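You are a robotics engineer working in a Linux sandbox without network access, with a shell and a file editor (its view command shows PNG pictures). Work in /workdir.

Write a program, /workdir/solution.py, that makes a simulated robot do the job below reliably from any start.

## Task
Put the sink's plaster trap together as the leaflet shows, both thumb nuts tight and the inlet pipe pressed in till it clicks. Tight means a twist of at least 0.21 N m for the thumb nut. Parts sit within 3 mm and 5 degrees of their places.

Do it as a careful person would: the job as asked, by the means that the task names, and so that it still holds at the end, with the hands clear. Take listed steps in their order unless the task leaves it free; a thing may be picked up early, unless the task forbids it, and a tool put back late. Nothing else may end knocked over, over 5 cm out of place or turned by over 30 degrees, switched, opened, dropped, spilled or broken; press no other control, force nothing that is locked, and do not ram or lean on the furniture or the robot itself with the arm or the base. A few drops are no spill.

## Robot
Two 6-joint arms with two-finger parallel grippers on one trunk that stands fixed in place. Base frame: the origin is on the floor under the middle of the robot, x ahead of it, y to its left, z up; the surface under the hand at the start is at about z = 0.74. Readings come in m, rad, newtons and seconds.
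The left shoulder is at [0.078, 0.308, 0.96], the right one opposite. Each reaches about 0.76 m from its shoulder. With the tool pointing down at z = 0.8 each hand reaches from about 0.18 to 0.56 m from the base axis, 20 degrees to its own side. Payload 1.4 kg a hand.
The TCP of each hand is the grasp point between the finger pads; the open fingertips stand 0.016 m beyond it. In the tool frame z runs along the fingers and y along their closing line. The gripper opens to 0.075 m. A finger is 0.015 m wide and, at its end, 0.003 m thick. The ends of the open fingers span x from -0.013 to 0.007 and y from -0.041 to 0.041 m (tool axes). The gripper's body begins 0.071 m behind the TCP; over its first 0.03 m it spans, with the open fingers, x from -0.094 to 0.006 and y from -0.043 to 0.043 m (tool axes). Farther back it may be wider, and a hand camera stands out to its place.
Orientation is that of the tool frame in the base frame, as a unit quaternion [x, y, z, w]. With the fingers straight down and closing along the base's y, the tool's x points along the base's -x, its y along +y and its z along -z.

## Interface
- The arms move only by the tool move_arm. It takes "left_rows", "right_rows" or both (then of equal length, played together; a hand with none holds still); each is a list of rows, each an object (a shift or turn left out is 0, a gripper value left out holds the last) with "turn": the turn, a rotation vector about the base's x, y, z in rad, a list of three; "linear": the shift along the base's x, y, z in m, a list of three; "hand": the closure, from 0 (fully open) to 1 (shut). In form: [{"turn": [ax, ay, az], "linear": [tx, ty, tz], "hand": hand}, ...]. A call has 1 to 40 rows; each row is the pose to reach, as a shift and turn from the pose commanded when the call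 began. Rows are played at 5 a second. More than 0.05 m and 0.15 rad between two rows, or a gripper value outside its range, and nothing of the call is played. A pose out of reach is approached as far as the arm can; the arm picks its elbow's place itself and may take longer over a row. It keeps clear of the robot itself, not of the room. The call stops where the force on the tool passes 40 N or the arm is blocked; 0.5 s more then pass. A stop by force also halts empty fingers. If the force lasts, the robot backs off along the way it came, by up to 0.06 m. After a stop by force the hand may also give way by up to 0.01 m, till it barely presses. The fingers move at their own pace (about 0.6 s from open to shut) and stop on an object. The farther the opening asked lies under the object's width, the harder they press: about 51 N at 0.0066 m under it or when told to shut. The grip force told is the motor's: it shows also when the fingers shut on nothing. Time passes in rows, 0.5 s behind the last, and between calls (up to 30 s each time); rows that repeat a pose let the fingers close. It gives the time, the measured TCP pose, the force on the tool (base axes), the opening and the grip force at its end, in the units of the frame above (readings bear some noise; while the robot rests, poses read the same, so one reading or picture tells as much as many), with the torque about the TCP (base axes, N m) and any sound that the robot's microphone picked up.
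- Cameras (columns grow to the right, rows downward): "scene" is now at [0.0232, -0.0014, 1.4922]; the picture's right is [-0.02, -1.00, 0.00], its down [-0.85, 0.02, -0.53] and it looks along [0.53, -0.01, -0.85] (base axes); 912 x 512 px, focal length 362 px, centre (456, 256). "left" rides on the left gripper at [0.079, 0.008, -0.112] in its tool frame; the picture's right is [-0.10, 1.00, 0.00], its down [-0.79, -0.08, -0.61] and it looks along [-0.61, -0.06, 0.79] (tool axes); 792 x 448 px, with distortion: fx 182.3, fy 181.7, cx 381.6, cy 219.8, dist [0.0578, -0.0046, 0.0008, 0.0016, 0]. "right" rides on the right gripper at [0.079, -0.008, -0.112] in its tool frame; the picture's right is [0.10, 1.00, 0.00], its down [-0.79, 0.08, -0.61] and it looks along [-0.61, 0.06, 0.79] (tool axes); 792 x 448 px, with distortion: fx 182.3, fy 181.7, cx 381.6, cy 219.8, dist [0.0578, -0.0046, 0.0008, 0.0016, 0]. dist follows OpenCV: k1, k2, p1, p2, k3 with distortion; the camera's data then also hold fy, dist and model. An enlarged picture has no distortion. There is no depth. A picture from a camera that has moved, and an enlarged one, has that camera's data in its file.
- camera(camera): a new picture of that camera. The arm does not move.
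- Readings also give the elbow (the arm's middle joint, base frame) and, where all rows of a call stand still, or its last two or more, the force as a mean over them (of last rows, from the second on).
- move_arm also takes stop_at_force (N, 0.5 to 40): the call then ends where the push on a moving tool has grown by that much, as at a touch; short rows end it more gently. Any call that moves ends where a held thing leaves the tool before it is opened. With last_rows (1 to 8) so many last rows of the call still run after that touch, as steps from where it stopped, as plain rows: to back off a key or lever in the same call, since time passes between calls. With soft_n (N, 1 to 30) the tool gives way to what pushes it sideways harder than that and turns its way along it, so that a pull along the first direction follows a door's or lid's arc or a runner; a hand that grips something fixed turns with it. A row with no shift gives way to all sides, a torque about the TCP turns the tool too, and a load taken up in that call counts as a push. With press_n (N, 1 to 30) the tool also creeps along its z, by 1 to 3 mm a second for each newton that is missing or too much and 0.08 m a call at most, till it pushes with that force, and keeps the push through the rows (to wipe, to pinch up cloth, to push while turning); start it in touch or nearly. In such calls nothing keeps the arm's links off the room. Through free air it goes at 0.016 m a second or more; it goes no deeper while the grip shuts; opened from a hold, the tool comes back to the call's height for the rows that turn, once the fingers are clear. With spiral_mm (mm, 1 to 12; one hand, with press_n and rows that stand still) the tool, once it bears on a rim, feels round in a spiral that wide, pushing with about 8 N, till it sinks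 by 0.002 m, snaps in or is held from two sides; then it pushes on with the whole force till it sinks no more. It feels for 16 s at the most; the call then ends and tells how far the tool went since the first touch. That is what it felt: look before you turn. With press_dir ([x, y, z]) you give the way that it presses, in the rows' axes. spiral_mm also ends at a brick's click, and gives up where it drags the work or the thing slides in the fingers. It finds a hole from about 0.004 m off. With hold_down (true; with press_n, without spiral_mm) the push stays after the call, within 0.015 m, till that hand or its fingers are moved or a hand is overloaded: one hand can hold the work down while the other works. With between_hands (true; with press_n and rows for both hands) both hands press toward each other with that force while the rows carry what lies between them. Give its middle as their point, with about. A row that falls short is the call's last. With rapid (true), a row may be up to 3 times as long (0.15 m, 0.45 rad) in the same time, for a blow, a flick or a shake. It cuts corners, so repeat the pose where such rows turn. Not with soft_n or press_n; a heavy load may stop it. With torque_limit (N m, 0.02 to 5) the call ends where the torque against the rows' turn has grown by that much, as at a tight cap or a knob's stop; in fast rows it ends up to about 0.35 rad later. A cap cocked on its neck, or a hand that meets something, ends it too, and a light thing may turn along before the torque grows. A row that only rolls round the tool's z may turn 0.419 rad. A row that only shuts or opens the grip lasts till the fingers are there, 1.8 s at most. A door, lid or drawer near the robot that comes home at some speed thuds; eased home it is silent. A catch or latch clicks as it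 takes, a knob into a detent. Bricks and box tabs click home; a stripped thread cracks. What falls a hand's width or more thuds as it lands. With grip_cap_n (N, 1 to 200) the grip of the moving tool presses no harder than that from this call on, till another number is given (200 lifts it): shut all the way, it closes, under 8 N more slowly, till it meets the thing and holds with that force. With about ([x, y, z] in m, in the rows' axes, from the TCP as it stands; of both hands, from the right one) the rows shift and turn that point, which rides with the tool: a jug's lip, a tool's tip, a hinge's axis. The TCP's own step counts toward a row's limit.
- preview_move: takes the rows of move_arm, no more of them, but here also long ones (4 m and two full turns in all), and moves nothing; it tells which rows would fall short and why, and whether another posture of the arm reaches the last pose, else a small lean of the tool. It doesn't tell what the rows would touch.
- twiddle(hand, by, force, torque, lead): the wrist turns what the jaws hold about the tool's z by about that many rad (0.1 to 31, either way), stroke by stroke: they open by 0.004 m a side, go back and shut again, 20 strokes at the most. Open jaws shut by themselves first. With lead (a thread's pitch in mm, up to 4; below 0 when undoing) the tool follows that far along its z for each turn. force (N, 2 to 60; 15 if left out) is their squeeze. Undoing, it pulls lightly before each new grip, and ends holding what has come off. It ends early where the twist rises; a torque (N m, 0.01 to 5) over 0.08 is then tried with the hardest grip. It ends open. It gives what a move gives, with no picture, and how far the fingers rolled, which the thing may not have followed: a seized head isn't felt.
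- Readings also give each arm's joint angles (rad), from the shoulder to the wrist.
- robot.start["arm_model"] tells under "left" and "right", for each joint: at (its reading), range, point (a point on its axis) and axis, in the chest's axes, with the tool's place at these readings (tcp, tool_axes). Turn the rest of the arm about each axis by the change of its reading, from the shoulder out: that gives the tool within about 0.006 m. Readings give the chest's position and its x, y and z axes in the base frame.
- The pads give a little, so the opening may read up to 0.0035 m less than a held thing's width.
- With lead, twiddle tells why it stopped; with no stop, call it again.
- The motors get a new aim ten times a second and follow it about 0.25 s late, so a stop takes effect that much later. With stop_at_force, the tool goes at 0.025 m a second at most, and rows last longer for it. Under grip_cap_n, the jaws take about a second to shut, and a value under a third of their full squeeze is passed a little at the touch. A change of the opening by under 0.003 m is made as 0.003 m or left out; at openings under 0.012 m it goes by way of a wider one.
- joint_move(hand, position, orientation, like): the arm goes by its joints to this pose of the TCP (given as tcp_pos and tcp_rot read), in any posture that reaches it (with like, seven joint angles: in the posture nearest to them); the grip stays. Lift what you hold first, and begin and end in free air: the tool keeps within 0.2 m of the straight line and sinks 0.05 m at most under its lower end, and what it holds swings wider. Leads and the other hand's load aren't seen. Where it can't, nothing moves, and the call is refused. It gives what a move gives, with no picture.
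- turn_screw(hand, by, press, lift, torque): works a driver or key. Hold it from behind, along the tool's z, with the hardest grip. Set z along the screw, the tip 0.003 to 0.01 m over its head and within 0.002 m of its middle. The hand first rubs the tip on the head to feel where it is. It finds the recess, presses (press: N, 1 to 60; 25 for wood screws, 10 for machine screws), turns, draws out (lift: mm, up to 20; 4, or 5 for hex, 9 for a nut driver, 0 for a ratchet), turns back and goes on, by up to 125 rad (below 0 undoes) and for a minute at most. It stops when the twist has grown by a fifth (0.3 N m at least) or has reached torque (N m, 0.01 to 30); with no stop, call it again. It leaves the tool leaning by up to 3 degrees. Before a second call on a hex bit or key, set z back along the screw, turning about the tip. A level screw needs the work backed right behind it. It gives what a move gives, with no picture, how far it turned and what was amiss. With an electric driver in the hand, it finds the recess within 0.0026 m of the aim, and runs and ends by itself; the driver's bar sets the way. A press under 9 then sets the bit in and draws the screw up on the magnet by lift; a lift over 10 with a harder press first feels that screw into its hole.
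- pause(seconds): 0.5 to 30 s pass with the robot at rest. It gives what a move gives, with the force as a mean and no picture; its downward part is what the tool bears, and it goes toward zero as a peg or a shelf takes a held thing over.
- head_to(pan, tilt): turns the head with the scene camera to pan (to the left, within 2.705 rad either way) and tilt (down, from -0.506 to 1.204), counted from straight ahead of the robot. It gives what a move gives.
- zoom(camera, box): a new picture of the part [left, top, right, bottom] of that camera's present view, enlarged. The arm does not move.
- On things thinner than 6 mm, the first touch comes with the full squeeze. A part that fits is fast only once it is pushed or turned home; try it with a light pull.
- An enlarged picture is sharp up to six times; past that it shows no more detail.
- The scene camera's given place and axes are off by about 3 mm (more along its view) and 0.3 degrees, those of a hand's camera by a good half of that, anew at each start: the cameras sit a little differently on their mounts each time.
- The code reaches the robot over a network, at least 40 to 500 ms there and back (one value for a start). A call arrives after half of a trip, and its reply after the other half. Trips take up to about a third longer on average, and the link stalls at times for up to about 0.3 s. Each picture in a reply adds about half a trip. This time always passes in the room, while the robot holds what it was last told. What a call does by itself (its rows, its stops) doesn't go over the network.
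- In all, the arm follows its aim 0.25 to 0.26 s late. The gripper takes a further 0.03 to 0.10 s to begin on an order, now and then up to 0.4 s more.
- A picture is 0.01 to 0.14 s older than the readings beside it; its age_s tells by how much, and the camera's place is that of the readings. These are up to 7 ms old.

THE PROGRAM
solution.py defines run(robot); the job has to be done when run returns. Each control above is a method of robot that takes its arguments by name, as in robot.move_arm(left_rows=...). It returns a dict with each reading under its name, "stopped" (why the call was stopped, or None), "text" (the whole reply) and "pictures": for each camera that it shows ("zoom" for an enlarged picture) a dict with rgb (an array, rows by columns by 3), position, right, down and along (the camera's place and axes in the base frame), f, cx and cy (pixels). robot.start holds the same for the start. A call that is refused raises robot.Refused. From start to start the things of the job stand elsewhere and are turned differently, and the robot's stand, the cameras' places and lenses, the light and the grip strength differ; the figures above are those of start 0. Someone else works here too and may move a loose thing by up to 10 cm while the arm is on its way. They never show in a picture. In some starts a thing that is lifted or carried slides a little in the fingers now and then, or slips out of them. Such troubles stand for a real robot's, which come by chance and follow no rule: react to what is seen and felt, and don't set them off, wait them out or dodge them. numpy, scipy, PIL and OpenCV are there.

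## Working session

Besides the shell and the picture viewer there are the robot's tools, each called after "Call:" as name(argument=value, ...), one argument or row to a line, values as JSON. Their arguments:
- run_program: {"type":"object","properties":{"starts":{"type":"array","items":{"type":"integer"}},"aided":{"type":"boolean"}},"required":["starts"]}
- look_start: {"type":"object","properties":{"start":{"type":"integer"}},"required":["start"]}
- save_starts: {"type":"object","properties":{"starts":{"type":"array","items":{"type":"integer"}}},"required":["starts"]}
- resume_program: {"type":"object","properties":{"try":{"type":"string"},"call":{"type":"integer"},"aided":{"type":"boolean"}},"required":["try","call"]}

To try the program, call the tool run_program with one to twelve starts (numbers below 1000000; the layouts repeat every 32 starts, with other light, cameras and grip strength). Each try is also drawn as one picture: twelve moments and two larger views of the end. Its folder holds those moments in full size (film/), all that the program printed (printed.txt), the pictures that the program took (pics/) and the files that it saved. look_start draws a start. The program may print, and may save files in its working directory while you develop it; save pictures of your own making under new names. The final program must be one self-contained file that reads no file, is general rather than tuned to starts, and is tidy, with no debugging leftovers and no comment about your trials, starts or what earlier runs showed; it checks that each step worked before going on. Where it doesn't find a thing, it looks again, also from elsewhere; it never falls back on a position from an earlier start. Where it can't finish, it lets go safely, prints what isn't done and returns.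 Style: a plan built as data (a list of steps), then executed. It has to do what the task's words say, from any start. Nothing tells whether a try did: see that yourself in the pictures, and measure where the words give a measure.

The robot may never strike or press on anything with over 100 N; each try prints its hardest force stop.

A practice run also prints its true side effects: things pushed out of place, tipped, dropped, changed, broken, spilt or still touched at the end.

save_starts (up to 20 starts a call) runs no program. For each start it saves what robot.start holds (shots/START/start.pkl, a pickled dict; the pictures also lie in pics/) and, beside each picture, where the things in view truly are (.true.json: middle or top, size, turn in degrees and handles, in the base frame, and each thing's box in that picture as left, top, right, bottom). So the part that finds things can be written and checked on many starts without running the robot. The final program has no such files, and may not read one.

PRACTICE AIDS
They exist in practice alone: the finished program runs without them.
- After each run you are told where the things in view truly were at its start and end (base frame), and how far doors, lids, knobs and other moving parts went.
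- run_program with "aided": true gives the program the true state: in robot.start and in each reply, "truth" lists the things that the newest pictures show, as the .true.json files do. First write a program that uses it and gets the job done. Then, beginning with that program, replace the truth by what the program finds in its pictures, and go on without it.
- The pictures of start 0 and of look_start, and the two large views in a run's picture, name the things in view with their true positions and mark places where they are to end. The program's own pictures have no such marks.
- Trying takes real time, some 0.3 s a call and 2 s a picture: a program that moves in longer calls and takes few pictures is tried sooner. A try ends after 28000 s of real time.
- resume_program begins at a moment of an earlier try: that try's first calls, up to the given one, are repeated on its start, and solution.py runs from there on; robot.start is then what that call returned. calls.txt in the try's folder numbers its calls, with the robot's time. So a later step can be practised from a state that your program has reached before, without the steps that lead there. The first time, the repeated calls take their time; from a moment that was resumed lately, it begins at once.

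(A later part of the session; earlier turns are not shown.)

```bash
cd /workdir; cat src/c_vision.py; cat src/d_belief.py
```

```text
# ---------------------------------------------------------------- pictures

DIRECTIONS = 8
COLOURS = ("dark", "pale", "red", "green", "blue", "yellow")


def ramp(value, low, high):
    return np.clip((value - low) / (high - low), 0, 1)


def edge_strength(slope, brightness):
    """How surely a slope of brightness per pixel is an edge, from 0 to 1."""
    contrast = (slope / (0.012 * brightness + 1.2)) ** 2
    return contrast / (contrast + 2) * (contrast > 0.5)


def widen(image, radius, rows=True):
    size = 2 * int(round(radius)) + 1
    kernel = cv2.getStructuringElement(cv2.MORPH_ELLIPSE, (size, size)) if rows else np.ones((1, size))
    return cv2.blur(cv2.dilate(image, kernel), kernel.shape[::-1])


class View:
    """One picture without distortion, with the pose that its camera reported."""

    def __init__(self, camera, picture):
        self.camera = camera
        self.reported = from_axes(*(picture[key] for key in ("right", "down", "along", "position")))
        self.focal = picture["f"]
        self.centre = np.array([picture["cx"], picture["cy"]]) - 0.5
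        self.rgb = cv2.GaussianBlur(np.asarray(picture["rgb"], np.float32), (0, 0), 0.8)
        self.size = np.array(self.rgb.shape[1::-1])

    def pixels(self, C, points):
        """Where points show that are given in a frame with the pose C before the camera."""
        p = apply(C, points)
        return p[..., :2] / np.maximum(p[..., 2:], 0.01) * self.focal + self.centre

    def shows(self, pixels, margin=4):
        return ((pixels > margin) & (pixels < self.size - 1 - margin)).all(-1)

    def outline(self, shape, C, step):
        """Visible edge points of a shape, fewer where an edge is foreshortened, with their pixels and
        the edges' normals in the picture."""
        points, directions = shape.edges(inv(C)[:3, 3], step)
        pixels = self.pixels(C, points)
        along = self.pixels(C, points + directions * 1e-4) - pixels
        length = np.linalg.norm(along, axis=1) + 1e-12
        share = np.minimum(length / (0.6 * np.percentile(length, 90)), 1)
        kept = np.diff(np.floor(np.cumsum(share)), prepend=0) > 0
        return points[kept], pixels[kept], along[kept, ::-1] * (-1, 1) / length[kept, None]

    def edges_across(self, pixels, normals, reach):
        """Offsets and strengths of the edges on a line across each of the pixels."""
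        steps = np.arange(-reach - 2, reach + 3)
        line = pixels[:, None] + normals[:, None] * steps[:, None]
        profile = 0
        for aside in (-2, 0, 2):
            spots = (line + normals[:, None, ::-1] * (-aside, aside)).astype(np.float32)
            profile += cv2.remap(self.rgb, spots, None, cv2.INTER_LINEAR,
                                 borderMode=cv2.BORDER_REPLICATE) / 3
        change = profile[:, 2:] - profile[:, :-2]
        slope = np.sqrt(np.einsum("ijk,ijk->ij", change, change) / 12)
        before, here, after = slope[:, :-2], slope[:, 1:-1], slope[:, 2:]
        peak = (here >= before) & (here > after)
        offsets = steps[2:-2] + peak * 0.5 * (before - after) / np.minimum(before - 2 * here + after, -1e-6)
        return offsets, (peak * edge_strength(here, profile[:, 2:-2, 1])).astype(np.float32)

    def balanced(self):
        """The picture relative to the colour of the table, which is its commonest light one."""
        sample = self.rgb[::8, ::8].reshape(-1, 3)
        order = np.argsort(sample.min(1))
        return self.rgb / np.median(sample[order[len(order) * 6 // 10:len(order) * 9 // 10]], 0)

    def colours(self):
        """How well each pixel belongs to each of the colour classes."""
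        r, g, b = self.balanced().transpose(2, 0, 1)
        light = (r + g + b) / 3 + 0.05
        return np.array([1 - ramp(light, 0.55, 0.9), ramp(light, 0.4, 0.7),
                         ramp((r - np.maximum(g, b)) / light, 0.25, 0.6),
                         ramp((g - np.maximum(r, b)) / light, 0.1, 0.3),
                         ramp((b - np.maximum(r, g)) / light, 0.2, 0.5),
                         ramp((np.minimum(r, g) - b) / light, 0.35, 0.7)], np.float32)

    def slopes(self):
        """Edge strength and the direction of the edge's normal at each pixel."""
        dx, dy = (cv2.Sobel(self.rgb, cv2.CV_32F, *order, scale=1 / 8) for order in ((1, 0), (0, 1)))
        xx, yy, xy = (np.einsum("ijk,ijk->ij", a, b) / 3 for a, b in ((dx, dx), (dy, dy), (dx, dy)))
        return edge_strength(np.sqrt(xx + yy), self.rgb[..., 1]), np.arctan2(2 * xy, xx - yy) / 2


# ---------------------------------------------------------------- fitting a shape to a picture

@dataclass
class Fit:
    """A pose before the camera, what the edges tell about it, and how well they bear it out."""
    C: np.ndarray
    information: np.ndarray
    pull: np.ndarray
    support: float
    shown: float


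def edge_model(view, shape, C, hidden):
    """The edge points in view, and how their pixels move across the edges with a twist of C."""
    points, pixels, normals = view.outline(shape, C, shape.step)
    p = apply(C, points)
    keep = view.shows(pixels) & (p[:, 2] > 0.03) & ~hidden(p)
    points, pixels, normals, p = points[keep], pixels[keep], normals[keep], p[keep]
    scale = view.focal / p[:, 2:]
    across = scale * np.c_[normals, -(normals * p[:, :2]).sum(1) / p[:, 2]] @ C[:3, :3]
    blur = np.hypot(0.7, 0.25 * MM * scale)
    return pixels, normals, np.c_[across, np.cross(points, across)], blur, keep.mean()


def best_twist(view, pixels, normals, jacobian, blur, root):
    """Annealed random search for the twist, of covariance root @ root.T, that meets most edges."""
    rng = np.random.default_rng(0)
    some = rng.permutation(len(pixels))[:220]
    moves = (jacobian[some] @ root).astype(np.float32)
    spread = np.linalg.norm(moves, axis=1).mean()
    reach = int(min(170, 3 * spread + 5))
    strengths = view.edges_across(pixels[some], normals[some], reach)[1]
    starts = np.arange(len(some)) * (2 * reach + 1)
    guesses = np.vstack([np.zeros(6), rng.normal(size=(int(min(4000, 300 * spread)), 6))])
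    finest = max(blur.mean(), 1)
    width = max(spread / 5, finest)
    while True:
        spots = np.clip(guesses.astype(np.float32) @ moves.T + (reach + 0.5), 0, 2 * reach).astype(np.int32)
        met = widen(strengths, width, rows=False).ravel()[spots + starts].mean(1)
        best = guesses[np.argsort(0.006 * (guesses ** 2).sum(1) - met)[:50]]
        if width <= finest:
            return root @ best[0]
        width = max(width / 1.5, finest)
        scatter = np.linalg.cholesky(inv(moves.T @ moves / len(some) / width ** 2 + np.eye(6)))
        guesses = np.vstack([best, np.repeat(best, 30, 0) + rng.normal(size=(1500, 6)) @ scatter.T * 0.7])


def fit_edges(view, shape, expected, covariance, hidden):
    """Fit a shape that is expected at a pose before the camera; None where too little shows."""
    root = np.linalg.cholesky(covariance + 1e-12 * np.eye(6))
    prior, C = inv(root @ root.T), expected
    for share in (1.0, 0.25, 0, 0):
        pixels, normals, jacobian, blur, shown = edge_model(view, shape, C, hidden)
        if len(pixels) < 20:
            return None
        if share:
            C = C @ twist(best_twist(view, pixels, normals, jacobian, blur, root * share))
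            continue
        offsets, strengths = view.edges_across(pixels, normals, int(6 * blur.mean() + 6))
        x, away, rows = np.zeros(6), untwist(inv(expected) @ C), np.arange(len(pixels))
        for slack in (2.0, 1.5, 1.2, 1.0, 1.0):
            weights = strengths * np.exp(-0.5 * ((offsets - (jacobian @ x)[:, None]) / (slack * blur)) ** 2)
            nearest = weights.argmax(1)
            weight, offset = weights[rows, nearest], offsets[rows, nearest]
            trust = weight / (0.6 * blur[:, 0]) ** 2 * min(1, 20 / (weight.sum() + 1e-9))
            information = (jacobian.T * trust) @ jacobian
            x = np.linalg.solve(information + 0.4 * prior, (jacobian.T * trust) @ offset - 0.4 * prior @ away)
        C = C @ twist(x)
    chance = (strengths.mean(1) * 2.5 * blur[:, 0]).mean()
    pull = (jacobian.T * trust) @ (offset - jacobian @ x)
    return Fit(C, information, pull, weight.mean() - 0.5 * chance, shown)


def other_weir(view, shape, C, hidden):
    """Whether the top edge of a weir that was fitted shows the colour of another one."""
    (colour, marks), = shape.marks.items()
    top = marks[marks[:, 2] == marks[:, 2].max()]
    pixels = view.pixels(C, top)
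    column, row = np.rint(pixels[view.shows(pixels) & ~hidden(apply(C, top))]).astype(int).T
    tint = dict(zip(COLOURS, view.colours()[:, row, column].sum(1)))
    return max(tint[other] for other in SLOTS) > max(tint[colour], 0.3 * len(row))


# ---------------------------------------------------------------- searching the table

class Search:
    """Looks for shapes on the table by sliding their colours and edges over one picture."""

    PAD = 160

    def __init__(self, view, camera_pose, region, cell=3 * MM):
        self.view, self.C, self.region, self.cell = view, inv(camera_pose), region, cell
        middle = np.append(np.mean(region, 0), TABLE)
        radius = max(1, 0.7 * cell * view.focal / apply(self.C, middle)[2])
        strength, normal = view.slopes()
        layers = [widen(strength * np.cos(normal - k * np.pi / DIRECTIONS) ** 8, radius)
                  for k in range(DIRECTIONS)]
        layers = list(layers - 0.7 * np.mean(layers, 0)) + [widen(c, radius / 2) for c in view.colours()]
        self.layers = np.pad(np.array(layers, np.float32), ((0, 0), (self.PAD,) * 2, (self.PAD,) * 2))

    def index(self, pixels, layer=0):
        column, row = np.rint(pixels).astype(np.int32).T
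        return (layer * self.layers.shape[1] + row) * self.layers.shape[2] + column

    def score(self, cells, template):
        return self.layers.take(cells[:, None] + template, mode="clip").mean(1)

    def candidates(self, shape, rests, count, tile=0.09):
        """The likeliest poses, best first; rests are the poses it can have at the table's origin."""
        grid = np.arange(-tile / 2, tile / 2, self.cell)
        shifts = np.array(list(product(grid, grid, [0])))
        corners = [np.arange(low + tile / 2, high + tile / 2, tile) for low, high in zip(*self.region)]
        found = []
        for x, y in product(*corners):
            middle = apply(rests[0], shape.middle) * Z + (x, y, TABLE)
            pixels = self.view.pixels(self.C, middle + shifts)
            shown = np.flatnonzero(self.view.shows(pixels))
            cells, anchor = self.index(pixels[shown] + self.PAD), self.view.pixels(self.C, middle)
            for T in shifted(rests, (x, y, TABLE)) if len(shown) else ():
                tint = np.min([self.score(cells, self.index(
                    self.view.pixels(self.C @ T, points) - anchor, DIRECTIONS + COLOURS.index(colour)))
                    for colour, points in shape.marks.items()], 0)
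                likely = np.flatnonzero(tint > 0.55)
                if len(likely):
                    _, pixels, normals = self.view.outline(shape, self.C @ T, 2.5 * shape.step)
                    layer = np.rint(np.arctan2(*normals.T[::-1]) / np.pi * DIRECTIONS).astype(int) % DIRECTIONS
                    score = np.zeros((len(grid),) * 2)
                    score.flat[shown[likely]] = self.score(cells[likely], self.index(pixels - anchor, layer)) * tint[likely]
                    peaks = np.flatnonzero((score == ndimage.maximum_filter(score, 7)) & (score > 0.12))
                    found += [(score.flat[peak], shifted(T, shifts[peak])) for peak in peaks]
        found.sort(key=lambda item: -item[0])
        chosen = []
        for score, T in found:
            if all(np.linalg.norm(apply(T, shape.middle) - apply(U, shape.middle)) > 4 * self.cell
                   or shape.turn_between(T, U) > 40 * DEG for _, U in chosen):
                chosen.append((score, T))
            if len(chosen) == count:
                break
        return chosen
# ---------------------------------------------------------------- what is known

def spread(shift, turn):
    """Standard deviations of a twist, from mm and degrees."""
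    return np.r_[np.ones(3) * shift * MM, np.ones(3) * turn * DEG]


class Belief:
    """One Gaussian over blocks of six errors each: of cameras, of joints and of the parts' poses."""

    def __init__(self):
        self.slices, self.mean, self.covariance = {}, np.zeros(0), np.zeros((0, 0))

    def __getitem__(self, name):
        return self.mean[self.slices[name]]

    def forget(self, name, deviations, keep=0.0):
        """Let a block fall back, wholly or in part, to zero with the given deviations."""
        if name not in self.slices:
            self.slices[name] = slice(len(self.mean), len(self.mean) + 6)
            self.mean, self.covariance = np.pad(self.mean, (0, 6)), np.pad(self.covariance, (0, 6))
        block = self.slices[name]
        self.mean[block] *= keep
        self.covariance[block] *= keep
        self.covariance[:, block] *= keep
        self.doubt(name, deviations * np.sqrt(1 - keep ** 2))

    def doubt(self, name, deviations):
        """Widen a block by six independent deviations, or along each row of a matrix."""
        block, rows = self.slices[name], np.diag(deviations) if np.ndim(deviations) == 1 else deviations
        self.covariance[block, block] += rows.T @ rows

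    def jacobian(self, predict, names):
        """How the pose that predict() returns is twisted by the errors of the named blocks."""
        back, H = inv(predict()), np.zeros((6, len(self.mean)))
        for name, k in product(names, range(6)):
            i = self.slices[name].start + k
            self.mean[i] += 1e-6
            D = (back @ predict()) / 1e-6
            self.mean[i] -= 1e-6
            H[:, i] = D[0, 3], D[1, 3], D[2, 3], D[2, 1], D[0, 2], D[1, 0]
        return H

    def uncertainty(self, predict, names):
        H = self.jacobian(predict, names)
        return H @ self.covariance @ H.T

    def learn(self, predict, names, fit):
        """Iterated Kalman update with a fit of the pose that predict() returns."""
        before = self.mean.copy()
        for _ in range(3):
            H = self.jacobian(predict, names)
            gain = self.covariance @ H.T @ inv(fit.information @ H @ self.covariance @ H.T + np.eye(6))
            miss = H @ (self.mean - before) - untwist(inv(fit.C) @ predict())
            self.mean = before + gain @ (fit.information @ miss + fit.pull)
        self.covariance -= gain @ fit.information @ H @ self.covariance
        self.covariance = (self.covariance + self.covariance.T) / 2


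class Part:
    """A thing with a pose on the table (parent None), in a hand or on another part.
    One that sways can lean about its y axis while it stands on the table."""

    def __init__(self, belief, name, shape, rests, sway=0.0):
        self.belief, self.name, self.shape, self.rests, self.sway = belief, name, shape, rests, sway
        self.parent = self.local = self.pivot = None

    def put(self, T, deviations, parent=None, pivot=None):
        """Start anew from a pose; its errors are along the parent's axes and about the pivot."""
        self.parent = parent
        self.local = T if parent is None else inv(parent.pose()) @ T
        self.pivot = apply(self.local, self.shape.middle) if pivot is None else pivot
        self.belief.forget(self.name, deviations)
        self.loosen()

    def loosen(self, deviations=np.zeros(6)):
        """Allow that it has moved or swayed unseen."""
        self.belief.doubt(self.name, deviations)
        if self.parent is None:
            axis = self.local[:3, 1] * self.sway
            self.belief.doubt(self.name, np.r_[np.cross(axis, self.pivot - self.local[:3, 3]), axis][None])

    def lose(self):
        self.parent = self.local = None

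    def root(self):
        """The part on which this one sits, or else itself."""
        return self.parent if isinstance(self.parent, Part) else self

    def known(self):
        return self.root().local is not None

    def relative(self):
        error = self.belief[self.name]
        return pose(self.pivot + error[:3], error[3:]) @ shifted(self.local, -self.pivot)

    def pose(self):
        return self.relative() if self.parent is None else self.parent.pose() @ self.relative()

    def steadied(self):
        """Its pose without the sway, which the fingers take out as they shut."""
        T = self.pose()
        return pose(T[:3, 3], Z * yaw_of(T)) if self.parent is None and tilt_of(T) < 4 * self.sway else T

    def middle(self):
        return apply(self.pose(), self.shape.middle)

    def blocks(self):
        return [self.name] + ([] if self.parent is None else self.parent.blocks())
```

```bash
cd /workdir/dev; ls ../runs/043_start20/pics | head -3; ls ../runs/043_start20/pics | grep -E '^35[2-4]'; cat mont.py | head -30
```

```text
000_left.json
000_left.png
000_right.json
354_zoom.json
354_zoom.png
import sys
from PIL import Image,ImageDraw
def mont(files,out='/tmp/m.png',cols=2,w=None):
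    ims=[Image.open(f).convert('RGB') for f in files]
    w=w or 900;h=int(w*512/912)
    W=Image.new('RGB',(cols*w,h*((len(ims)+cols-1)//cols)))
    for i,(im,f) in enumerate(zip(ims,files)):
        im=im.resize((w,h),Image.LANCZOS);ImageDraw.Draw(im).text((3,3),f.split('/')[-1],fill=(255,0,255))
        W.paste(im,((i%cols)*w,(i//cols)*h))
    W.save(out)
if __name__=='__main__':
    mont(sys.argv[4:],sys.argv[1],int(sys.argv[2]),int(sys.argv[3]))
```

```bash
cd /workdir/dev; python3 lg.py 043_start21 530 -v | cut -c1-200 | grep -v '^ *known' | grep -vE 'anchor|WITHDRAW|STOCK|scene lid' | head -120
```

```text
== 043_start21
 . #530 scene pipe: sup 0.26 shown 0.79 d [-2. 2. 0.8] r 6.1
 . #530 scene pipe: sup 0.27 shown 0.80 d [-4.2 2. 1.1] r 6.2
 . #530 scene pipe: sup 0.26 shown 0.80 d [-2.1 2. 1. ] r 6.1
 . #530 scene pipe: sup 0.35 shown 0.88 d [-15.3 -0.3 18.4] r 5.7
 . #531 scene pipe: sup 0.70 shown 1.00 d [-0.9 -0.8 0. ] r 4.0
AT #531 05:21:28 cpu 71
HOP right pipe take(367.2 -236.9 766.7 y84.8 t44.8) q[-3. 43. 103. 56. 50. -104.] spare 143 -> spot (310.0 -280.0 740.0 y-105.0 t0.0) q[-31. 27. 138. 26. 51. 70.] spare 48
 TAKE
 go #532 r at [365.3 -237.5 809.9] err [-1.9 -0.6 -1.8] F [-1.9 0.7 1.9] w 64.0
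 . #533 right pipe: sup 0.75 shown 1.00 d [-3.5 -0. 0.6] r 0.2
 slide #534 r at [366.4 -236.3 786.7] err [-0.1 0.6 -0.1] F [-1.4 -0.2 1.1] w 64.0
 . #535 right pipe: sup 0.76 shown 1.00 d [-0.7 -0.5 -0. ] r 0.0
 slide #536 r at [366.2 -236.7 767.2] err [-0.3 0.3 0.4] F [-1. 0.1 1.8] w 64.0
 grip #537 r at [365.3 -235.9 766.1] err [-1.2 1.1 -0.7] F [1.4 -0.9 1.4] w 40.1
 LIFT
 . #539 right pipe: sup 0.74 shown 0.91 d [0.7 -0.5 1.4] r 0.8
 SET_DOWN
 go #540 r at [308.4 -282.6 857. ] err [0. -0.7 -1.4] F [3.3 -1. -0.4] w 40.1
 . #541 right pipe: sup 0.70 shown 0.90 d [0. -0. -0.6] r 0.3
 slide #542 r at [309.2 -282.5 799.1] err [-0. -0.2 2.4] F [0.2 0.2 5. ] w 40.1
 RELEASE
 grip #543 r at [309.1 -282.3 799.7] err [-0.1 -0. 3. ] F [-0.2 0.1 -1.1] w 51.2
go #545 r at [191.9 -459.6 1041.2] err [0.6 0.3 1.9] F [0. -0.2 -1.4] w 51.2
CHECKPOINT 545
 . #546 scene pipe: sup 0.55 shown 1.00 d [0.8 0.4 -0.3] r 0.2
AT #546 05:22:33 cpu 76
HOP right pipe take(306.7 -283.3 798.8 y45.0 t20.0) q[0. 4. 145. 15. 76. -43.] spare 37 -> seat (437.1 3.8 829.4 y34.2 t0.1) q[38. 39. 72. 48. 91. 4.] spare 67
 TAKE
 go #547 r at [306.2 -283.2 842.1] err [-0.5 0.1 -1.7] F [0.1 -0.6 1.7] w 64.3
 . #548 right pipe: sup 0.02 shown 1.00 d [1.7 -0.8 1.3] r 0.8
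 . #548 right pipe: sup 0.02 shown 1.00 d [7.1 3.1 0.4] r 0.2
 . #548 right pipe: sup 0.02 shown 1.00 d [11.9 -10.5 -1. ] r 0.3
 . #548 right pipe: sup 0.03 shown 1.00 d [5.8 -0.7 -3.7] r 9.5
 TROUBLE take the pipe is not where it was
Trying again: the pipe is not where it was.
 grip #549 r at [305.9 -282.5 841.8] err [-0.9 0.8 -2.1] F [-0.3 -0.9 1.2] w 75.0
 go #551 r at [191.4 -459.4 1040.6] err [0.1 0.5 1.3] F [-1.5 2. -2.9] w 75.0
CHECKPOINT 551
 . #552 scene pipe: sup 0.06 shown 1.00 d [1.1 -3.1 -0.1] r 0.3
 . #553 scene pipe: sup 0.01 shown 1.00 d [0.8 0. 0. ] r 0.1
 . #553 scene pipe: sup 0.01 shown 1.00 d [3.9 -3.8 0. ] r 0.0
 . #553 scene pipe: sup 0.01 shown 1.00 d [-5.5 -12. 0.1] r 0.0
 . #553 scene pipe: sup 0.01 shown 1.00 d [-6. -12.2 -8.6] r 3.3
 . #554 scene pipe: sup 0.26 shown 0.80 d [-2.5 2. 0.8] r 6.1
 . #554 scene pipe: sup 0.26 shown 0.82 d [0.6 2. 0.9] r 6.0
 . #554 scene pipe: sup 0.24 shown 0.85 d [-14.3 1.7 0.6] r 5.3
 . #554 scene pipe: sup 0.56 shown 0.94 d [-11.5 -0.1 18.5] r 5.8
AT #554 05:23:03 cpu 80
HOP left pipe take(482.5 110.8 770.4 y88.4 t15.0) q[19. 43. 96. 24. 92. 107.] spare 129 -> spot (324.4 269.9 756.0 y-120.0 t83.0) q[27. 19. 136. 23. 92. -93.] spare 62
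 TAKE
 go #555 l at [483.4 110.7 816.5] err [0.9 -0.2 1.1] F [-2.5 1. 0.4] w 63.6
 . #556 left pipe: sup 0.04 shown 0.96 d [1.5 2.9 2.2] r 0.4
 . #556 left pipe: sup 0.13 shown 1.00 d [-5.4 -13.7 2.3] r 1.7
 . #556 left pipe: sup 0.20 shown 0.76 d [27.6 35.8 0. ] r 2.7
 . #556 left pipe: sup 0.23 shown 0.44 d [-5.9 -4.9 -9.4] r 14.0
 TROUBLE take the pipe is not where it was
Trying again: the pipe is not where it was.
 grip #557 l at [483.5 111. 815.5] err [1. 0.2 0.1] F [-3. 1.4 0.2] w 74.5
 go #559 l at [170.7 465.5 1040.9] err [0.6 0.5 0.2] F [2. 0.7 0.6] w 74.5
CHECKPOINT 559
 . #560 scene pipe: sup 0.37 shown 0.83 d [-0.5 -0.1 -0.2] r 0.1
 . #561 scene pipe: sup 0.25 shown 0.83 d [-0.8 -0.5 0.8] r 0.6
 . #561 scene pipe: sup 0.27 shown 0.87 d [-11.2 -0.7 0.6] r 0.6
 . #561 scene pipe: sup 0.23 shown 0.84 d [-13.9 -3.1 0.7] r 0.2
 . #561 scene pipe: sup 0.40 shown 0.83 d [-31.6 -6.6 26.5] r 0.7
AT #561 05:23:33 cpu 86
HOP left pipe take(482.3 110.7 770.5 y88.2 t15.0) q[19. 43. 96. 24. 92. 107.] spare 129 -> spot (424.4 269.9 756.0 y-41.9 t83.0) q[17. 23. 144. -18. 87. -98.] spare 66
 TAKE
 go #562 l at [481.6 111.2 814.4] err [-0.7 0.6 -1.1] F [-4.1 2.7 -0.1] w 63.6
 . #563 left pipe: sup 0.04 shown 0.93 d [2.1 3.4 1.5] r 0.4
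 . #563 left pipe: sup 0.12 shown 1.00 d [-3.7 -13.9 2.9] r 1.5
 . #563 left pipe: sup 0.20 shown 0.75 d [25.5 34.7 4.1] r 2.8
 . #563 left pipe: sup 0.22 shown 0.71 d [7.1 3.9 -37.2] r 11.1
 TROUBLE take the pipe is not where it was
Trying again: the pipe is not where it was.
 grip #564 l at [483.1 110.7 814.8] err [0.8 0.1 -0.6] F [-2.9 1.1 -0.1] w 74.5
 go #566 l at [170. 464.7 1040.7] err [-0. -0.4 0.1] F [2.6 2.8 3.3] w 74.5
CHECKPOINT 566
 . #567 scene pipe: sup 0.37 shown 0.83 d [-0.4 -0.1 -0.2] r 0.2
 . #568 scene pipe: sup 0.27 shown 0.85 d [0.2 -0.2 1. ] r 0.6
 . #568 scene pipe: sup 0.25 shown 0.86 d [-14. -0.5 0.5] r 0.4
 . #568 scene pipe: sup 0.26 shown 0.87 d [-13.9 -0.5 0.4] r 0.4
 . #568 scene pipe: sup 0.30 shown 0.86 d [-19.3 -2.6 10. ] r 2.7
AT #568 05:24:04 cpu 91
HOP left pipe take(482.6 110.6 770.5 y88.0 t15.0) q[19. 43. 96. 24. 92. 107.] spare 128 -> spot (310.0 343.8 756.0 y-24.5 t83.0) q[15. 14. 147. 3. 96. -74.] spare 37
 TAKE
 go #569 l at [482.6 111.4 814.9] err [0. 0.8 -0.7] F [-3.5 2.9 0.8] w 63.6
 . #570 left pipe: sup 0.04 shown 0.93 d [1.5 3.7 1.3] r 0.4
 . #570 left pipe: sup 0.12 shown 1.00 d [-7. -12.7 0.2] r 0.1
 . #570 left pipe: sup 0.21 shown 0.80 d [22.6 33.1 8.3] r 2.9
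 . #570 left pipe: sup 0.14 shown 0.91 d [-4.3 -4. -21.7] r 5.5
 TROUBLE take the pipe is not where it was
Trying again: the pipe is not where it was.
 grip #571 l at [483.5 111.1 815.3] err [0.9 0.5 -0.3] F [-1.7 0.7 1. ] w 74.5
 go #573 l at [169.9 464.6 1040.5] err [0. -0.5 -0. ] F [2.8 1. 2.7] w 74.5
CHECKPOINT 573
 . #574 scene pipe: sup 0.38 shown 0.83 d [-0.1 0. -0.1] r 0.1
 . #575 scene pipe: sup 0.26 shown 0.84 d [-0.1 -0.1 0.9] r 0.5
 . #575 scene pipe: sup 0.21 shown 0.84 d [-14.9 -2.9 1. ] r 0.1
 . #575 scene pipe: sup 0.24 shown 0.85 d [-15. -3. 0.8] r 0.8
 . #575 scene pipe: sup 0.50 shown 0.89 d [-31.4 -5.9 26. ] r 1.0
AT #575 05:24:32 cpu 96
HUNT
 go #576 l at [295.2 188.7 963.5] err [1.2 -2. -0.7] F [-1.6 1.1 0.2] w 39.7
 . #578 left pipe: none
 . #579 left pipe: sup 0.09 shown 0.52 d [-8.9 5.9 -7.9] r 3.1
 . #579 left pipe: sup 0.12 shown 0.46 d [-22.9 13.7 -6.5] r 0.0
 . #579 left pipe: sup 0.19 shown 0.32 d [15.3 15.2 0.6] r 10.6
 . #579 left pipe: sup 0.21 shown 0.63 d [-2.6 0.9 -2.5] r 6.6
 . #580 left pipe: sup 0.15 shown 0.82 d [-9.4 4.2 -6.1] r 2.6
 . #580 left pipe: sup 0.15 shown 0.81 d [-10.3 5. -4.7] r 2.7
 . #580 left pipe: sup 0.17 shown 0.90 d [-16.4 10.7 3.1] r 1.8
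 . #580 left pipe: sup 0.22 shown 0.69 d [1.6 -2.8 -0.3] r 6.9
 . #581 left pipe: sup -0.00 shown 0.29 d [0. 0. -0.] r 0.0
 . #581 left pipe: sup 0.05 shown 0.83 d [-0.1 22.6 -7.9] r 13.5
 . #581 left pipe: none
 . #581 left pipe: sup 0.10 shown 0.80 d [-4. 26. -6.] r 14.3
 . #582 left pipe: sup 0.18 shown 1.00 d [-1.7 5.4 0.4] r 12.0
 . #582 left pipe: sup 0.19 shown 1.00 d [-0.4 5.3 4. ] r 5.0
```

```bash
cd /workdir/dev; P=../runs/043_start20; Q=../runs/043_start21; ls $Q/pics | grep -E '^(546|552|554|646|648|65)'; python3 mont.py /tmp/m.png 2 800 $P/ov/o0352.jpg $P/pics/354_zoom.png $Q/pics/552_zoom.png $Q/ov/o0554.jpg; python3 lg.py 043_start21 582 -v | cut -c1-200 | grep -v '^ *known' | grep -vE 'anchor|WITHDRAW|STOCK|scene lid|sup 0.[012]|none|sup -' | head -70
```

```text
646_zoom.json
646_zoom.png
648_zoom.json
648_zoom.png
650_zoom.json
650_zoom.png
651_zoom.json
651_zoom.png
654_zoom.json
654_zoom.png
656_zoom.json
656_zoom.png
== 043_start21
 . #584 left pipe: sup 0.40 shown 1.00 d [0.9 8.8 5. ] r 11.9
 . #585 left pipe: sup 0.42 shown 1.00 d [-2.4 8.1 5.5] r 11.8
 go #586 l at [357.6 208.4 914.3] err [0.7 0.1 0.9] F [1.2 -1. -0.7] w 39.7
 . #589 left pipe: sup 0.36 shown 0.99 d [-6.1 12.5 0.3] r 2.9
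 . #589 left pipe: sup 0.36 shown 1.00 d [-7.8 14.4 4.1] r 2.9
 . #589 left pipe: sup 0.44 shown 0.95 d [5.3 -1.6 0.8] r 7.7
 . #590 left pipe: sup 0.43 shown 1.00 d [-1.5 -0.1 -0.8] r 13.3
 . #591 left pipe: sup 0.35 shown 0.94 d [7. 2.2 6.7] r 2.9
 . #591 left pipe: sup 0.33 shown 0.94 d [0. 7.7 4.2] r 3.0
 go #596 l at [167.1 466.6 1042.7] err [-1.6 -1.5 0.6] F [0.7 -1.3 -1.8] w 39.7
HOP right tank take(446.6 -86.1 827.5 y-40.8 t0.1) q[23. 47. 72. 60. 90. 64.] spare 66 -> spot (405.0 -210.0 740.0 y169.2 t0.0) q[-4. 20. 116. 42. 89. 96.] spare 141
 TAKE
 go #597 r at [447.1 -86.8 875.2] err [0.5 -0.7 2.7] F [0.6 0.9 1.2] w 51.0
 . #598 right lid: sup 0.61 shown 0.70 d [0.5 1. -0.5] r 0.7
 slide #599 r at [448.4 -85.3 848.6] err [0.9 0.2 1.3] F [0.5 -0.9 1. ] w 51.0
 . #600 right lid: sup 0.61 shown 0.69 d [-0. 0.3 0. ] r 0.3
 slide #601 r at [447.7 -85.1 828.4] err [-0. 0.3 1.1] F [0.1 -0.2 1.9] w 51.0
 grip #602 r at [447.7 -85.4 827. ] err [-0. -0. -0.3] F [-1.3 -0.5 2.7] w 27.9
 DRAG
 slide #604 r at [392.8 -271.6 826.5] err [0.2 2.7 -4.1] F [4.4 1.3 -2.4] w 27.9
 slide #605 r at [392.5 -272.1 826.1] err [-0.2 2.5 -1.9] F [2.8 1.7 3.1] w 27.9
 RELEASE
 grip #606 r at [392.7 -273.9 825.7] err [0. 0.6 -2.3] F [2.9 1.3 1.5] w 37.8
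go #608 r at [191.2 -459. 1038.9] err [-0. 0.4 -0.3] F [0.5 -0.3 -1.5] w 37.8
CHECKPOINT 608
 . #612 scene pipe: sup 0.32 shown 1.00 d [-16.6 -0.5 20.2] r 5.7
 . #613 scene pipe: sup 0.50 shown 1.00 d [-19.7 -10.6 15. ] r 9.5
AT #613 05:26:38 cpu 108
HUNT
 go #614 l at [295.8 191.4 963.4] err [1.8 0.6 -0.9] F [0.8 1.2 1.2] w 39.7
 . #619 left pipe: sup 0.39 shown 1.00 d [-1.9 5.2 -0.8] r 11.8
 . #620 left pipe: sup 0.37 shown 1.00 d [-2.1 5.5 0.8] r 11.9
 . #620 left pipe: sup 0.42 shown 1.00 d [2.5 1.2 -7.9] r 11.9
 . #623 left pipe: sup 0.43 shown 1.00 d [-2.6 5.7 3.7] r 11.7
 go #624 l at [357.1 208.6 912.9] err [0.1 0.3 -0.5] F [1.3 -2.2 -0.6] w 39.7
 . #633 left pipe: sup 0.42 shown 0.97 d [-39.9 21.5 13.4] r 19.0
 go #634 l at [457.9 222.8 852.5] err [-0.4 1.5 0.2] F [-0.7 -0.7 2.1] w 39.7
 . #636 left pipe: sup 0.43 shown 1.00 d [6. 0.8 7.7] r 5.0
 . #639 left pipe: sup 0.42 shown 1.00 d [-2.9 1.8 7.9] r 5.1
 . #640 left pipe: sup 0.34 shown 1.00 d [0. -0.3 -0.2] r 1.2
 . #640 left pipe: sup 0.35 shown 1.00 d [0. -0.3 -0.2] r 1.3
 . #640 left pipe: sup 0.34 shown 1.00 d [-13. -0.3 -0. ] r 5.4
 . #642 left pipe: sup 0.33 shown 1.00 d [-6.7 6.5 -3. ] r 14.3
 . #643 left pipe: sup 0.35 shown 0.99 d [10.9 -2.7 0.5] r 13.9
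 go #644 l at [169.9 463.3 1038.9] err [0.4 -1.3 -0.7] F [0.5 -0.1 -0.6] w 39.7
Trying again: there is no way to bring the pipe to its place.
CHECKPOINT 644
 . #647 scene pipe: sup 0.35 shown 1.00 d [-12.4 -0.4 19.5] r 5.7
 . #648 scene pipe: sup 0.50 shown 1.00 d [-19.2 -11.6 15. ] r 9.5
AT #648 05:28:16 cpu 123
Trying again: there is no way to bring the pipe to its place.
CHECKPOINT 648
 . #649 scene pipe: sup 0.48 shown 1.00 d [3.7 1.9 -2.8] r 0.1
 . #650 scene pipe: sup 0.50 shown 1.00 d [-1.7 -1. 1.5] r 0.0
AT #650 05:28:29 cpu 129
Trying again: there is no way to bring the pipe to its place.
CHECKPOINT 650
 . #651 scene pipe: sup 0.33 shown 1.00 d [3.3 1.7 -2.4] r 0.1
 . #652 scene pipe: sup 0.34 shown 1.00 d [-1.1 -0.8 1.2] r 0.2
 . #652 scene pipe: sup 0.35 shown 1.00 d [-0.6 -0.8 2. ] r 0.4
 . #652 scene pipe: sup 0.35 shown 1.00 d [-1.4 -1.3 2.7] r 0.5
AT #652 05:28:42 cpu 133
Trying again: there is no way to bring the pipe to its place.
Traceback (most recent call last):
 File "/workdir/dev/hooks.py", line 125, in harness
 f.carry_out(steps);print('FINAL #%d'%robot.n)
 ~~~~~~~~~~~^^^^^^^
 File "/workdir/dev/trap.py", line 2159, in carry_out
 raise Trouble("too many tries")Traceback (most recent call last):
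  File "/workdir/dev/mont.py", line 12, in <module>
    mont(sys.argv[4:],sys.argv[1],int(sys.argv[2]),int(sys.argv[3]))
    ~~~~^^^^^^^^^^^^^^^^^^^^^^^^^^^^^^^^^^^^^^^^^^^^^^^^^^^^^^^^^^^^
  File "/workdir/dev/mont.py", line 4, in mont
    ims=[Image.open(f).convert('RGB') for f in files]
         ~~~~~~~~~~^^^
FileNotFoundError: [Errno 2] No such file or directory: '../runs/043_start21/pics/552_zoom.png'
```

View /tmp/m.png

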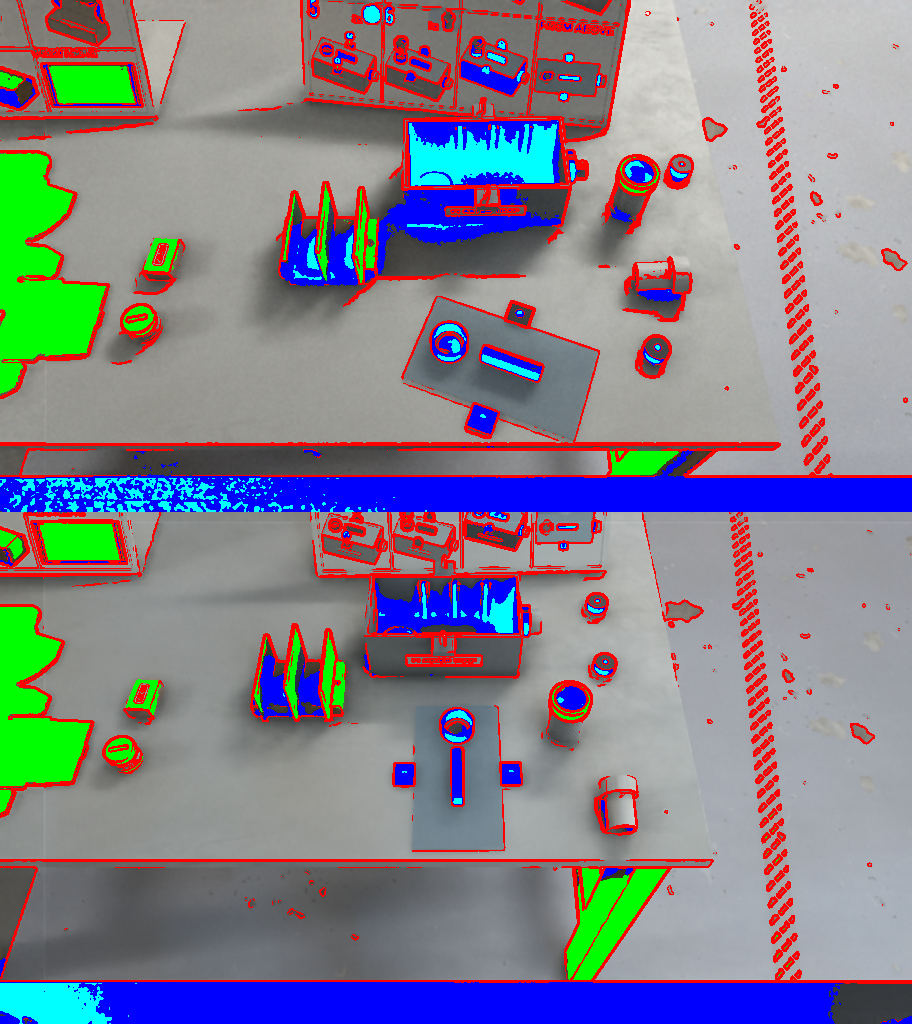

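```bash
cd /workdir/dev; P=../runs/043_start20; Q=../runs/043_start21; python3 mont.py /tmp/m.png 2 800 $P/ov/o0352.jpg $P/pics/354_zoom.png $Q/ov/o0552.jpg $Q/ov/o0554.jpg $Q/ov/o0546.jpg $Q/pics/646_zoom.png; cat rec.py | head -50
```

```text
"""Recording and replaying proxies for the robot."""
import pickle,glob,os,numpy as np
from PIL import Image
def strip(r):
    r=dict(r)
    if r.get('pictures'): r['pictures']={k:{a:b for a,b in p.items() if a!='rgb'} for k,p in r['pictures'].items()}
    return r
class Recorder:
    def __init__(s,robot):
        s.robot=robot;s.start=robot.start;s.Refused=robot.Refused;s.f=open('rec.pkl','wb');s.n=0
        pickle.dump(('start',{},strip(robot.start)),s.f)
    def __getattr__(s,name):
        def call(**kw):
            try: r=getattr(s.robot,name)(**kw)
            except s.Refused as e:
                pickle.dump((name,kw,{'refused':str(e)}),s.f);s.f.flush();s.n+=1;raise
            pickle.dump((name,kw,strip(r)),s.f);s.f.flush();s.n+=1;s.last=r
            return r
        return call
def load(run,rgb=True):
    out=[];f=open(run+'/rec.pkl','rb')
    while True:
        try: out.append(pickle.load(f))
        except EOFError: break
    files=[f for f in sorted(glob.glob(run+'/pics/*.png'),key=lambda f:int(os.path.basename(f).split('_')[0])) if '/000_' not in f]
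    need=[p for n,kw,r in out[1:] for p in (r.get('pictures') or {}).values()]
    for p,f in zip(need[::-1],files[::-1]): p['file']=f
    return out
def rgb(p): return np.array(Image.open(p['file']).convert('RGB'))
def filled(r):
    r=dict(r)
    if r.get('pictures'): r['pictures']={k:dict(p,rgb=rgb(p)) if 'file' in p else p for k,p in r['pictures'].items()}
    return r
class Replay:
    """Serves the recorded replies in order; raises StopIteration where the calls part."""
    Refused=RuntimeError
    def __init__(s,run):
        s.L=load('/workdir/runs/'+run);s.k=0;s.n=0;s.start=dict(s.L[0][2])
        if s.start.get('pictures'): s.start['pictures']={c:dict(p,rgb=np.zeros((512,912,3) if c in('scene','zoom') else (448,792,3),np.uint8)) for c,p in s.start['pictures'].items()}
    def __getattr__(s,name):
        def call(**kw):
            s.k+=1;s.n+=1
            if s.k>=len(s.L) or s.L[s.k][0]!=name: raise StopIteration('%d: %s'%(s.n,name))
            return filled(s.L[s.k][2])
        return call
```

View /tmp/m.png

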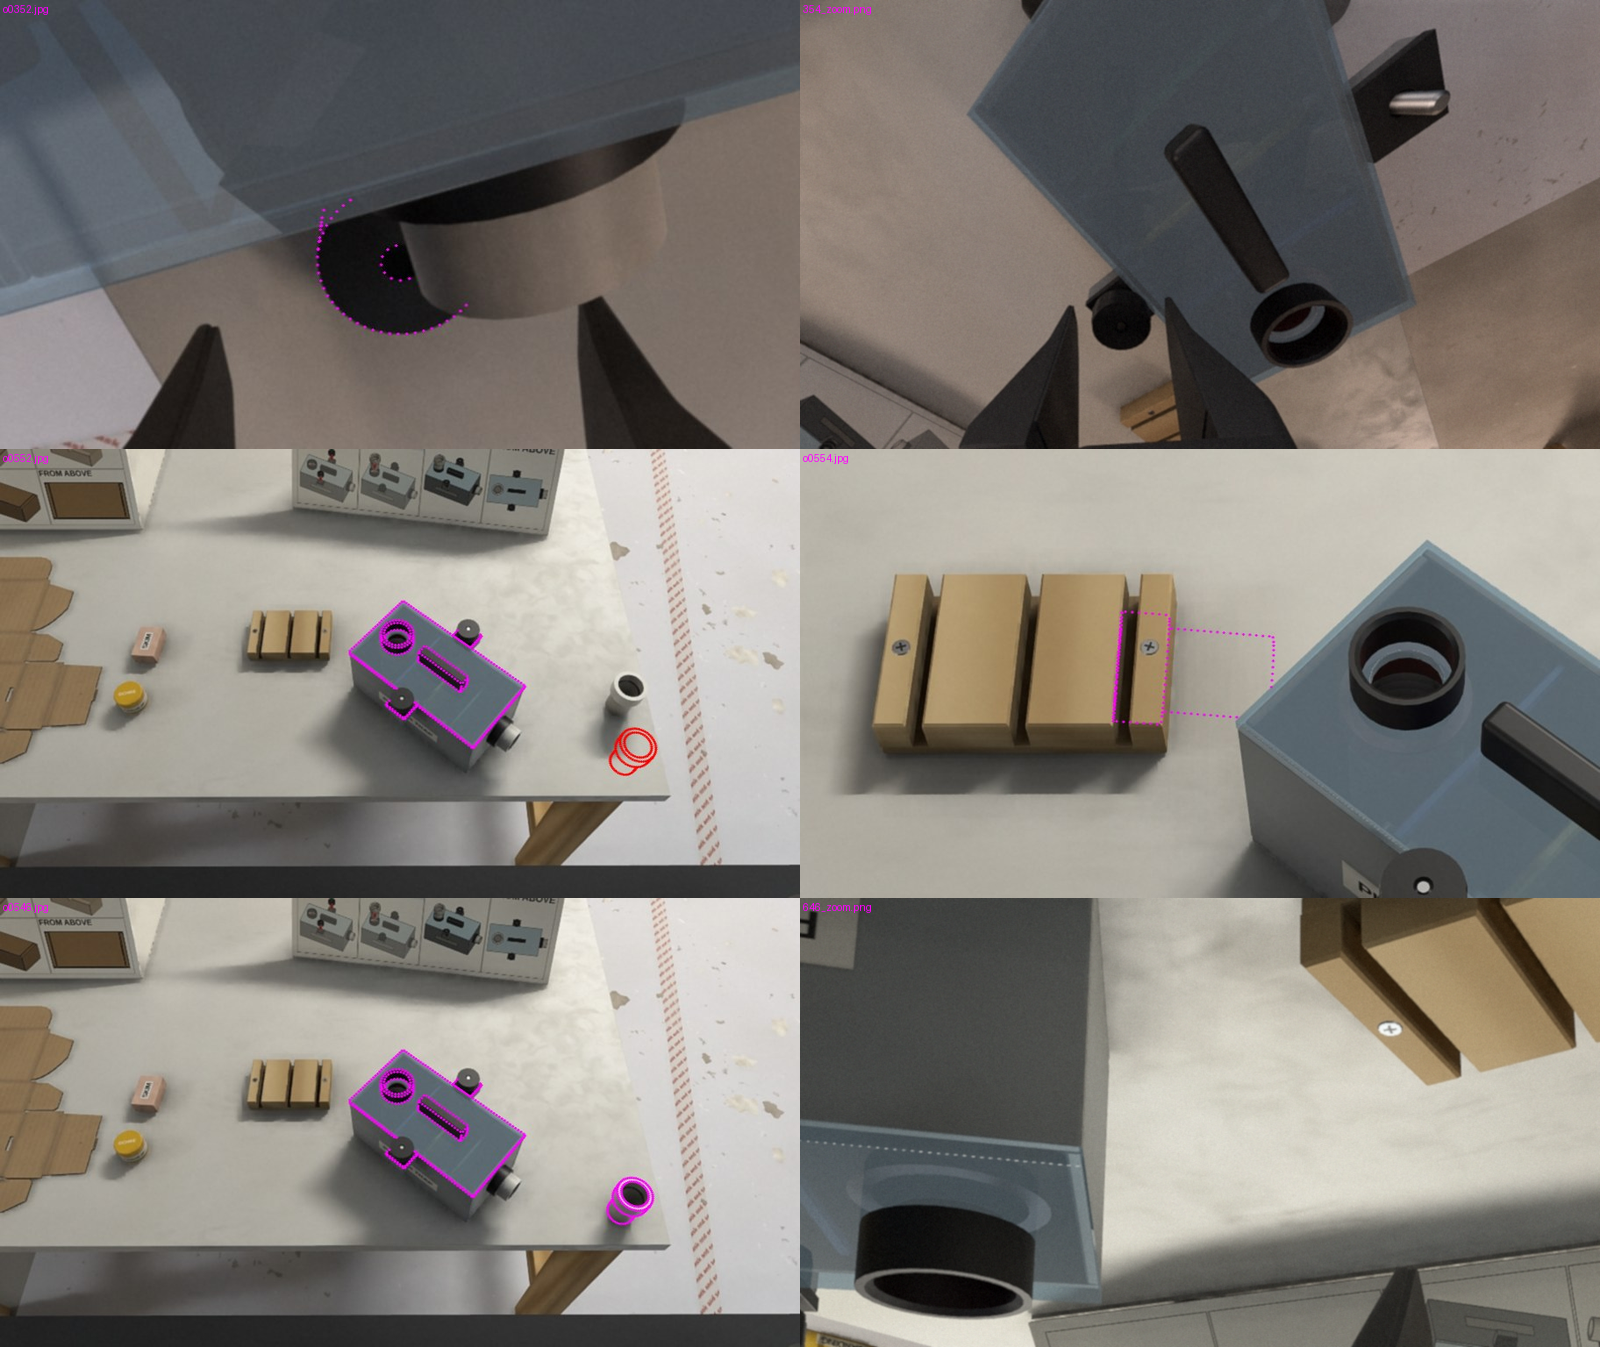

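```bash
cd /workdir; sed -n '/^def nut_shape/,/^def leaflet_shape/p' src/b_shapes.py; sed -n '/^class Shape/,/^def /p' src/b_shapes.py | head -120; cat dev/tck.py
```

```text
def nut_shape():
    s = Shape(1.5, (0, 0, NUT_HEIGHT / 2), ROUND)
    s.tube((0, 0, 0), 2, 4, 8, 3.3, rims=())
    s.tube((0, 0, 4), 2, NUT_HEIGHT - 4, 14, 3.3, mouths=(1,))
    s.mark("dark", ring_of(8, 4) + [(0, 0, 0)])
    return s


def pipe_shape():
    """Origin in the middle of the narrow end, z towards the wide end."""
    s = Shape(2.5, (0, 0, 29), ROUND)
    s.tube((0, 0, 0), 2, 40, 16, 13.4, rims=(0,), mouths=(0,))
    s.tube((0, 0, 40), 2, 18, 21, 16, mouths=(1,))
    s.mark("pale", ring_of(8, 22, 4) + ring_of(8, 34, 4))
    return s


LEAFLET_LEAN = 29 * DEG


def leaflet_shape():
class Shape:
    """Solids, which hide and obstruct things, and edges, which show in pictures. Built in mm."""

    def __init__(self, step=4, middle=(0, 0, 0), symmetry=1):
        self.step, self.middle = step * MM, np.array(middle) * MM
        self.symmetry = symmetry
        self.boxes, self.tubes, self.lines, self.circles = [], [], [], []
        self.marks = {}
        self.clouds = {}

    def turn_between(self, A, B):
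        """The angle between two poses, leaving out turns that make no difference to the shape."""
        if self.symmetry == ROUND:
            return tilt_of(inv(A) @ B)
        return min(gap(A @ spin(Z, 2 * np.pi * k / self.symmetry), B)[1] for k in range(self.symmetry))

    def line(self, a, b):
        self.lines.append((np.array(a) * MM, np.array(b) * MM))

    def outline(self, *corners):
        for a, b in zip(corners, corners[1:] + corners[:1]):
            self.line(a, b)

    def wire(self, x, y, z):
        for i, j in product((0, 1), repeat=2):
            self.line((x[0], y[i], z[j]), (x[1], y[i], z[j]))
            self.line((x[i], y[0], z[j]), (x[i], y[1], z[j]))
            self.line((x[i], y[j], z[0]), (x[i], y[j], z[1]))

    def box(self, x, y, z, edges=True):
        self.boxes.append(np.sort([x, y, z], 1).T * MM)
        if edges:
            self.wire(x, y, z)

    def circle(self, centre, axis, radius):
        self.circles.append((np.array(centre) * MM, axis, radius * MM))

    def tube(self, foot, axis, length, radius, bore=0.0, rims=(0, 1), mouths=()):
        """A cylinder; rims and mouths name the ends whose outer and inner circles show."""
        self.tubes.append((np.array(foot) * MM, axis, length * MM, radius * MM, bore * MM))
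        for ends, r in ((rims, radius), (mouths, bore)):
            for end in ends:
                self.circle(foot + np.eye(3)[axis] * length * end, axis, r)

    def mark(self, colour, points):
        """Points at which a picture should show the given colour class."""
        self.marks[colour] = np.array(list(points), float) * MM

    def edges(self, eye, step):
        """Points along the edges and outlines that can be seen from eye, with their directions."""
        lines = list(self.lines)
        for foot, axis, length, radius, _ in self.tubes:
            along = np.eye(3)[axis]
            out = (eye - foot) * (1 - along)
            ratio = min(radius / np.linalg.norm(out), 0.999)
            out /= np.linalg.norm(out)
            for side in (-1, 1):
                p = foot + radius * (out * ratio + side * np.cross(along, out) * np.sqrt(1 - ratio ** 2))
                lines.append((p, p + along * length))
        a, b = np.array(lines).transpose(1, 0, 2)
        length = np.linalg.norm(b - a, axis=1)
        count = np.rint(length / step).astype(int)
        which = np.repeat(np.arange(len(a)), count)
        share = (np.arange(len(which)) - (np.cumsum(count) - count)[which] + 0.5) / count[which]
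        points = [a[which] + share[:, None] * (b - a)[which]]
        directions = [((b - a) / length[:, None])[which]]
        for centre, axis, radius in self.circles:
            angle = np.linspace(0, 2 * np.pi, max(8, int(2 * np.pi * radius / step)), endpoint=False)
            radial = np.roll(np.stack([0 * angle, np.cos(angle), np.sin(angle)], 1), axis, 1)
            points.append(centre + radius * radial)
            directions.append(np.cross(np.eye(3)[axis], radial))
        points, directions = np.vstack(points), np.vstack(directions)
        shown = ~self.hides(points, eye)
        return points[shown], directions[shown]

    def hides(self, points, eye):
        """Which of the points the solids hide from eye."""
        ray = eye - points
        far = np.linalg.norm(ray, axis=1)
        ray /= far[:, None]
        ray[np.abs(ray) < 1e-9] = 1e-9
        hidden = np.zeros(len(points), bool)
        if self.boxes:
            a, b = (np.array(self.boxes).transpose(1, 0, 2)[:, :, None] - points) / ray
            inside = (np.minimum(np.maximum(a, b).min(2), far) - np.maximum(np.minimum(a, b).max(2), 0))
            hidden |= (inside > 0.3 * MM).any(0)
        for foot, axis, length, radius, bore in self.tubes:
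            p, flat = points - foot, 1 - np.eye(3)[axis]
            a, b = -p[:, axis] / ray[:, axis], (length - p[:, axis]) / ray[:, axis]
            A, B, C = ray ** 2 @ flat, (ray * p) @ flat, p ** 2 @ flat
            root = np.sqrt(np.maximum(B * B - A * (C - (radius - 0.1 * MM) ** 2), 0))
            enter = np.maximum(np.maximum(np.minimum(a, b), (-B - root) / A), 0)
            leave = np.minimum(np.minimum(np.maximum(a, b), (-B + root) / A), far)
            widest = np.maximum(A * enter ** 2 + 2 * B * enter, A * leave ** 2 + 2 * B * leave) + C
            hidden |= (leave - enter > 0.3 * MM) & (widest > (bore + 0.1 * MM) ** 2)
        return hidden

    def cloud(self, step):
        """Points all over the surface of the solids."""
        if step not in self.clouds:
            def spread(a, b):
                return np.linspace(a, b, int(np.ceil(abs(b - a) / step)) + 1)
            points = []
            for low, high in self.boxes:
                grid = np.array(list(product(*map(spread, low, high))))
                points.append(grid[((grid == low) | (grid == high)).any(1)])
            for foot, axis, length, radius, bore in self.tubes:
                for r in spread(bore, radius):
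                    angle = np.linspace(0, 2 * np.pi, max(8, int(2 * np.pi * r / step)), endpoint=False)
                    for h in spread(0, length):
                        ring = np.stack([h + 0 * angle, r * np.cos(angle), r * np.sin(angle)], 1)
                        points.append(foot + np.roll(ring, axis, 1))
            self.clouds[step] = np.vstack(points)
        return self.clouds[step]


def ring_of(radius, z, count=8, x=0):
"""tck.py run:ck ...: plans the rest of a job offline from a checkpoint."""
import os;os.environ['OMP_NUM_THREADS']='1'
import sys,time,pickle
from trap import *
import hooks,tplan
def plan(name):
    run,n=name.split(':')
    class R: pass
    f,old=hooks.restore(run,int(n),R());w=f.world;P=f.planner;steps=[s for s in assembly(w) if s.name in [x.name for x in old] and s.part.parent is not w.tank];out=[];worst=0
    while steps and len(out)<30:
        t=time.time();P.easiest_first(steps);s=steps[0]
        if not s.part.known(): out.append('MISSING '+s.part.name);steps.pop(0);continue
        try: h=P.next_hop(steps)
        except Trouble: out.append('NONE '+s.part.name+hooks.short(s.part.pose()));steps.pop(0);continue
        worst=max(worst,time.time()-t);out.append(tplan.brief(h,P))
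        if h.step: h.part.put(w.tank.pose()@s.seat,spread(1,1),w.tank);steps.pop(0)
        else: h.part.put(h.goal,loose(1,1))
    return '== %s (%d hops, %.0fs) '%(name,len(out),worst)+' '.join(out)
if __name__=='__main__':
    from multiprocessing import Pool
    for l in Pool(2).imap(plan,sys.argv[1:]): print(l,flush=True)
```

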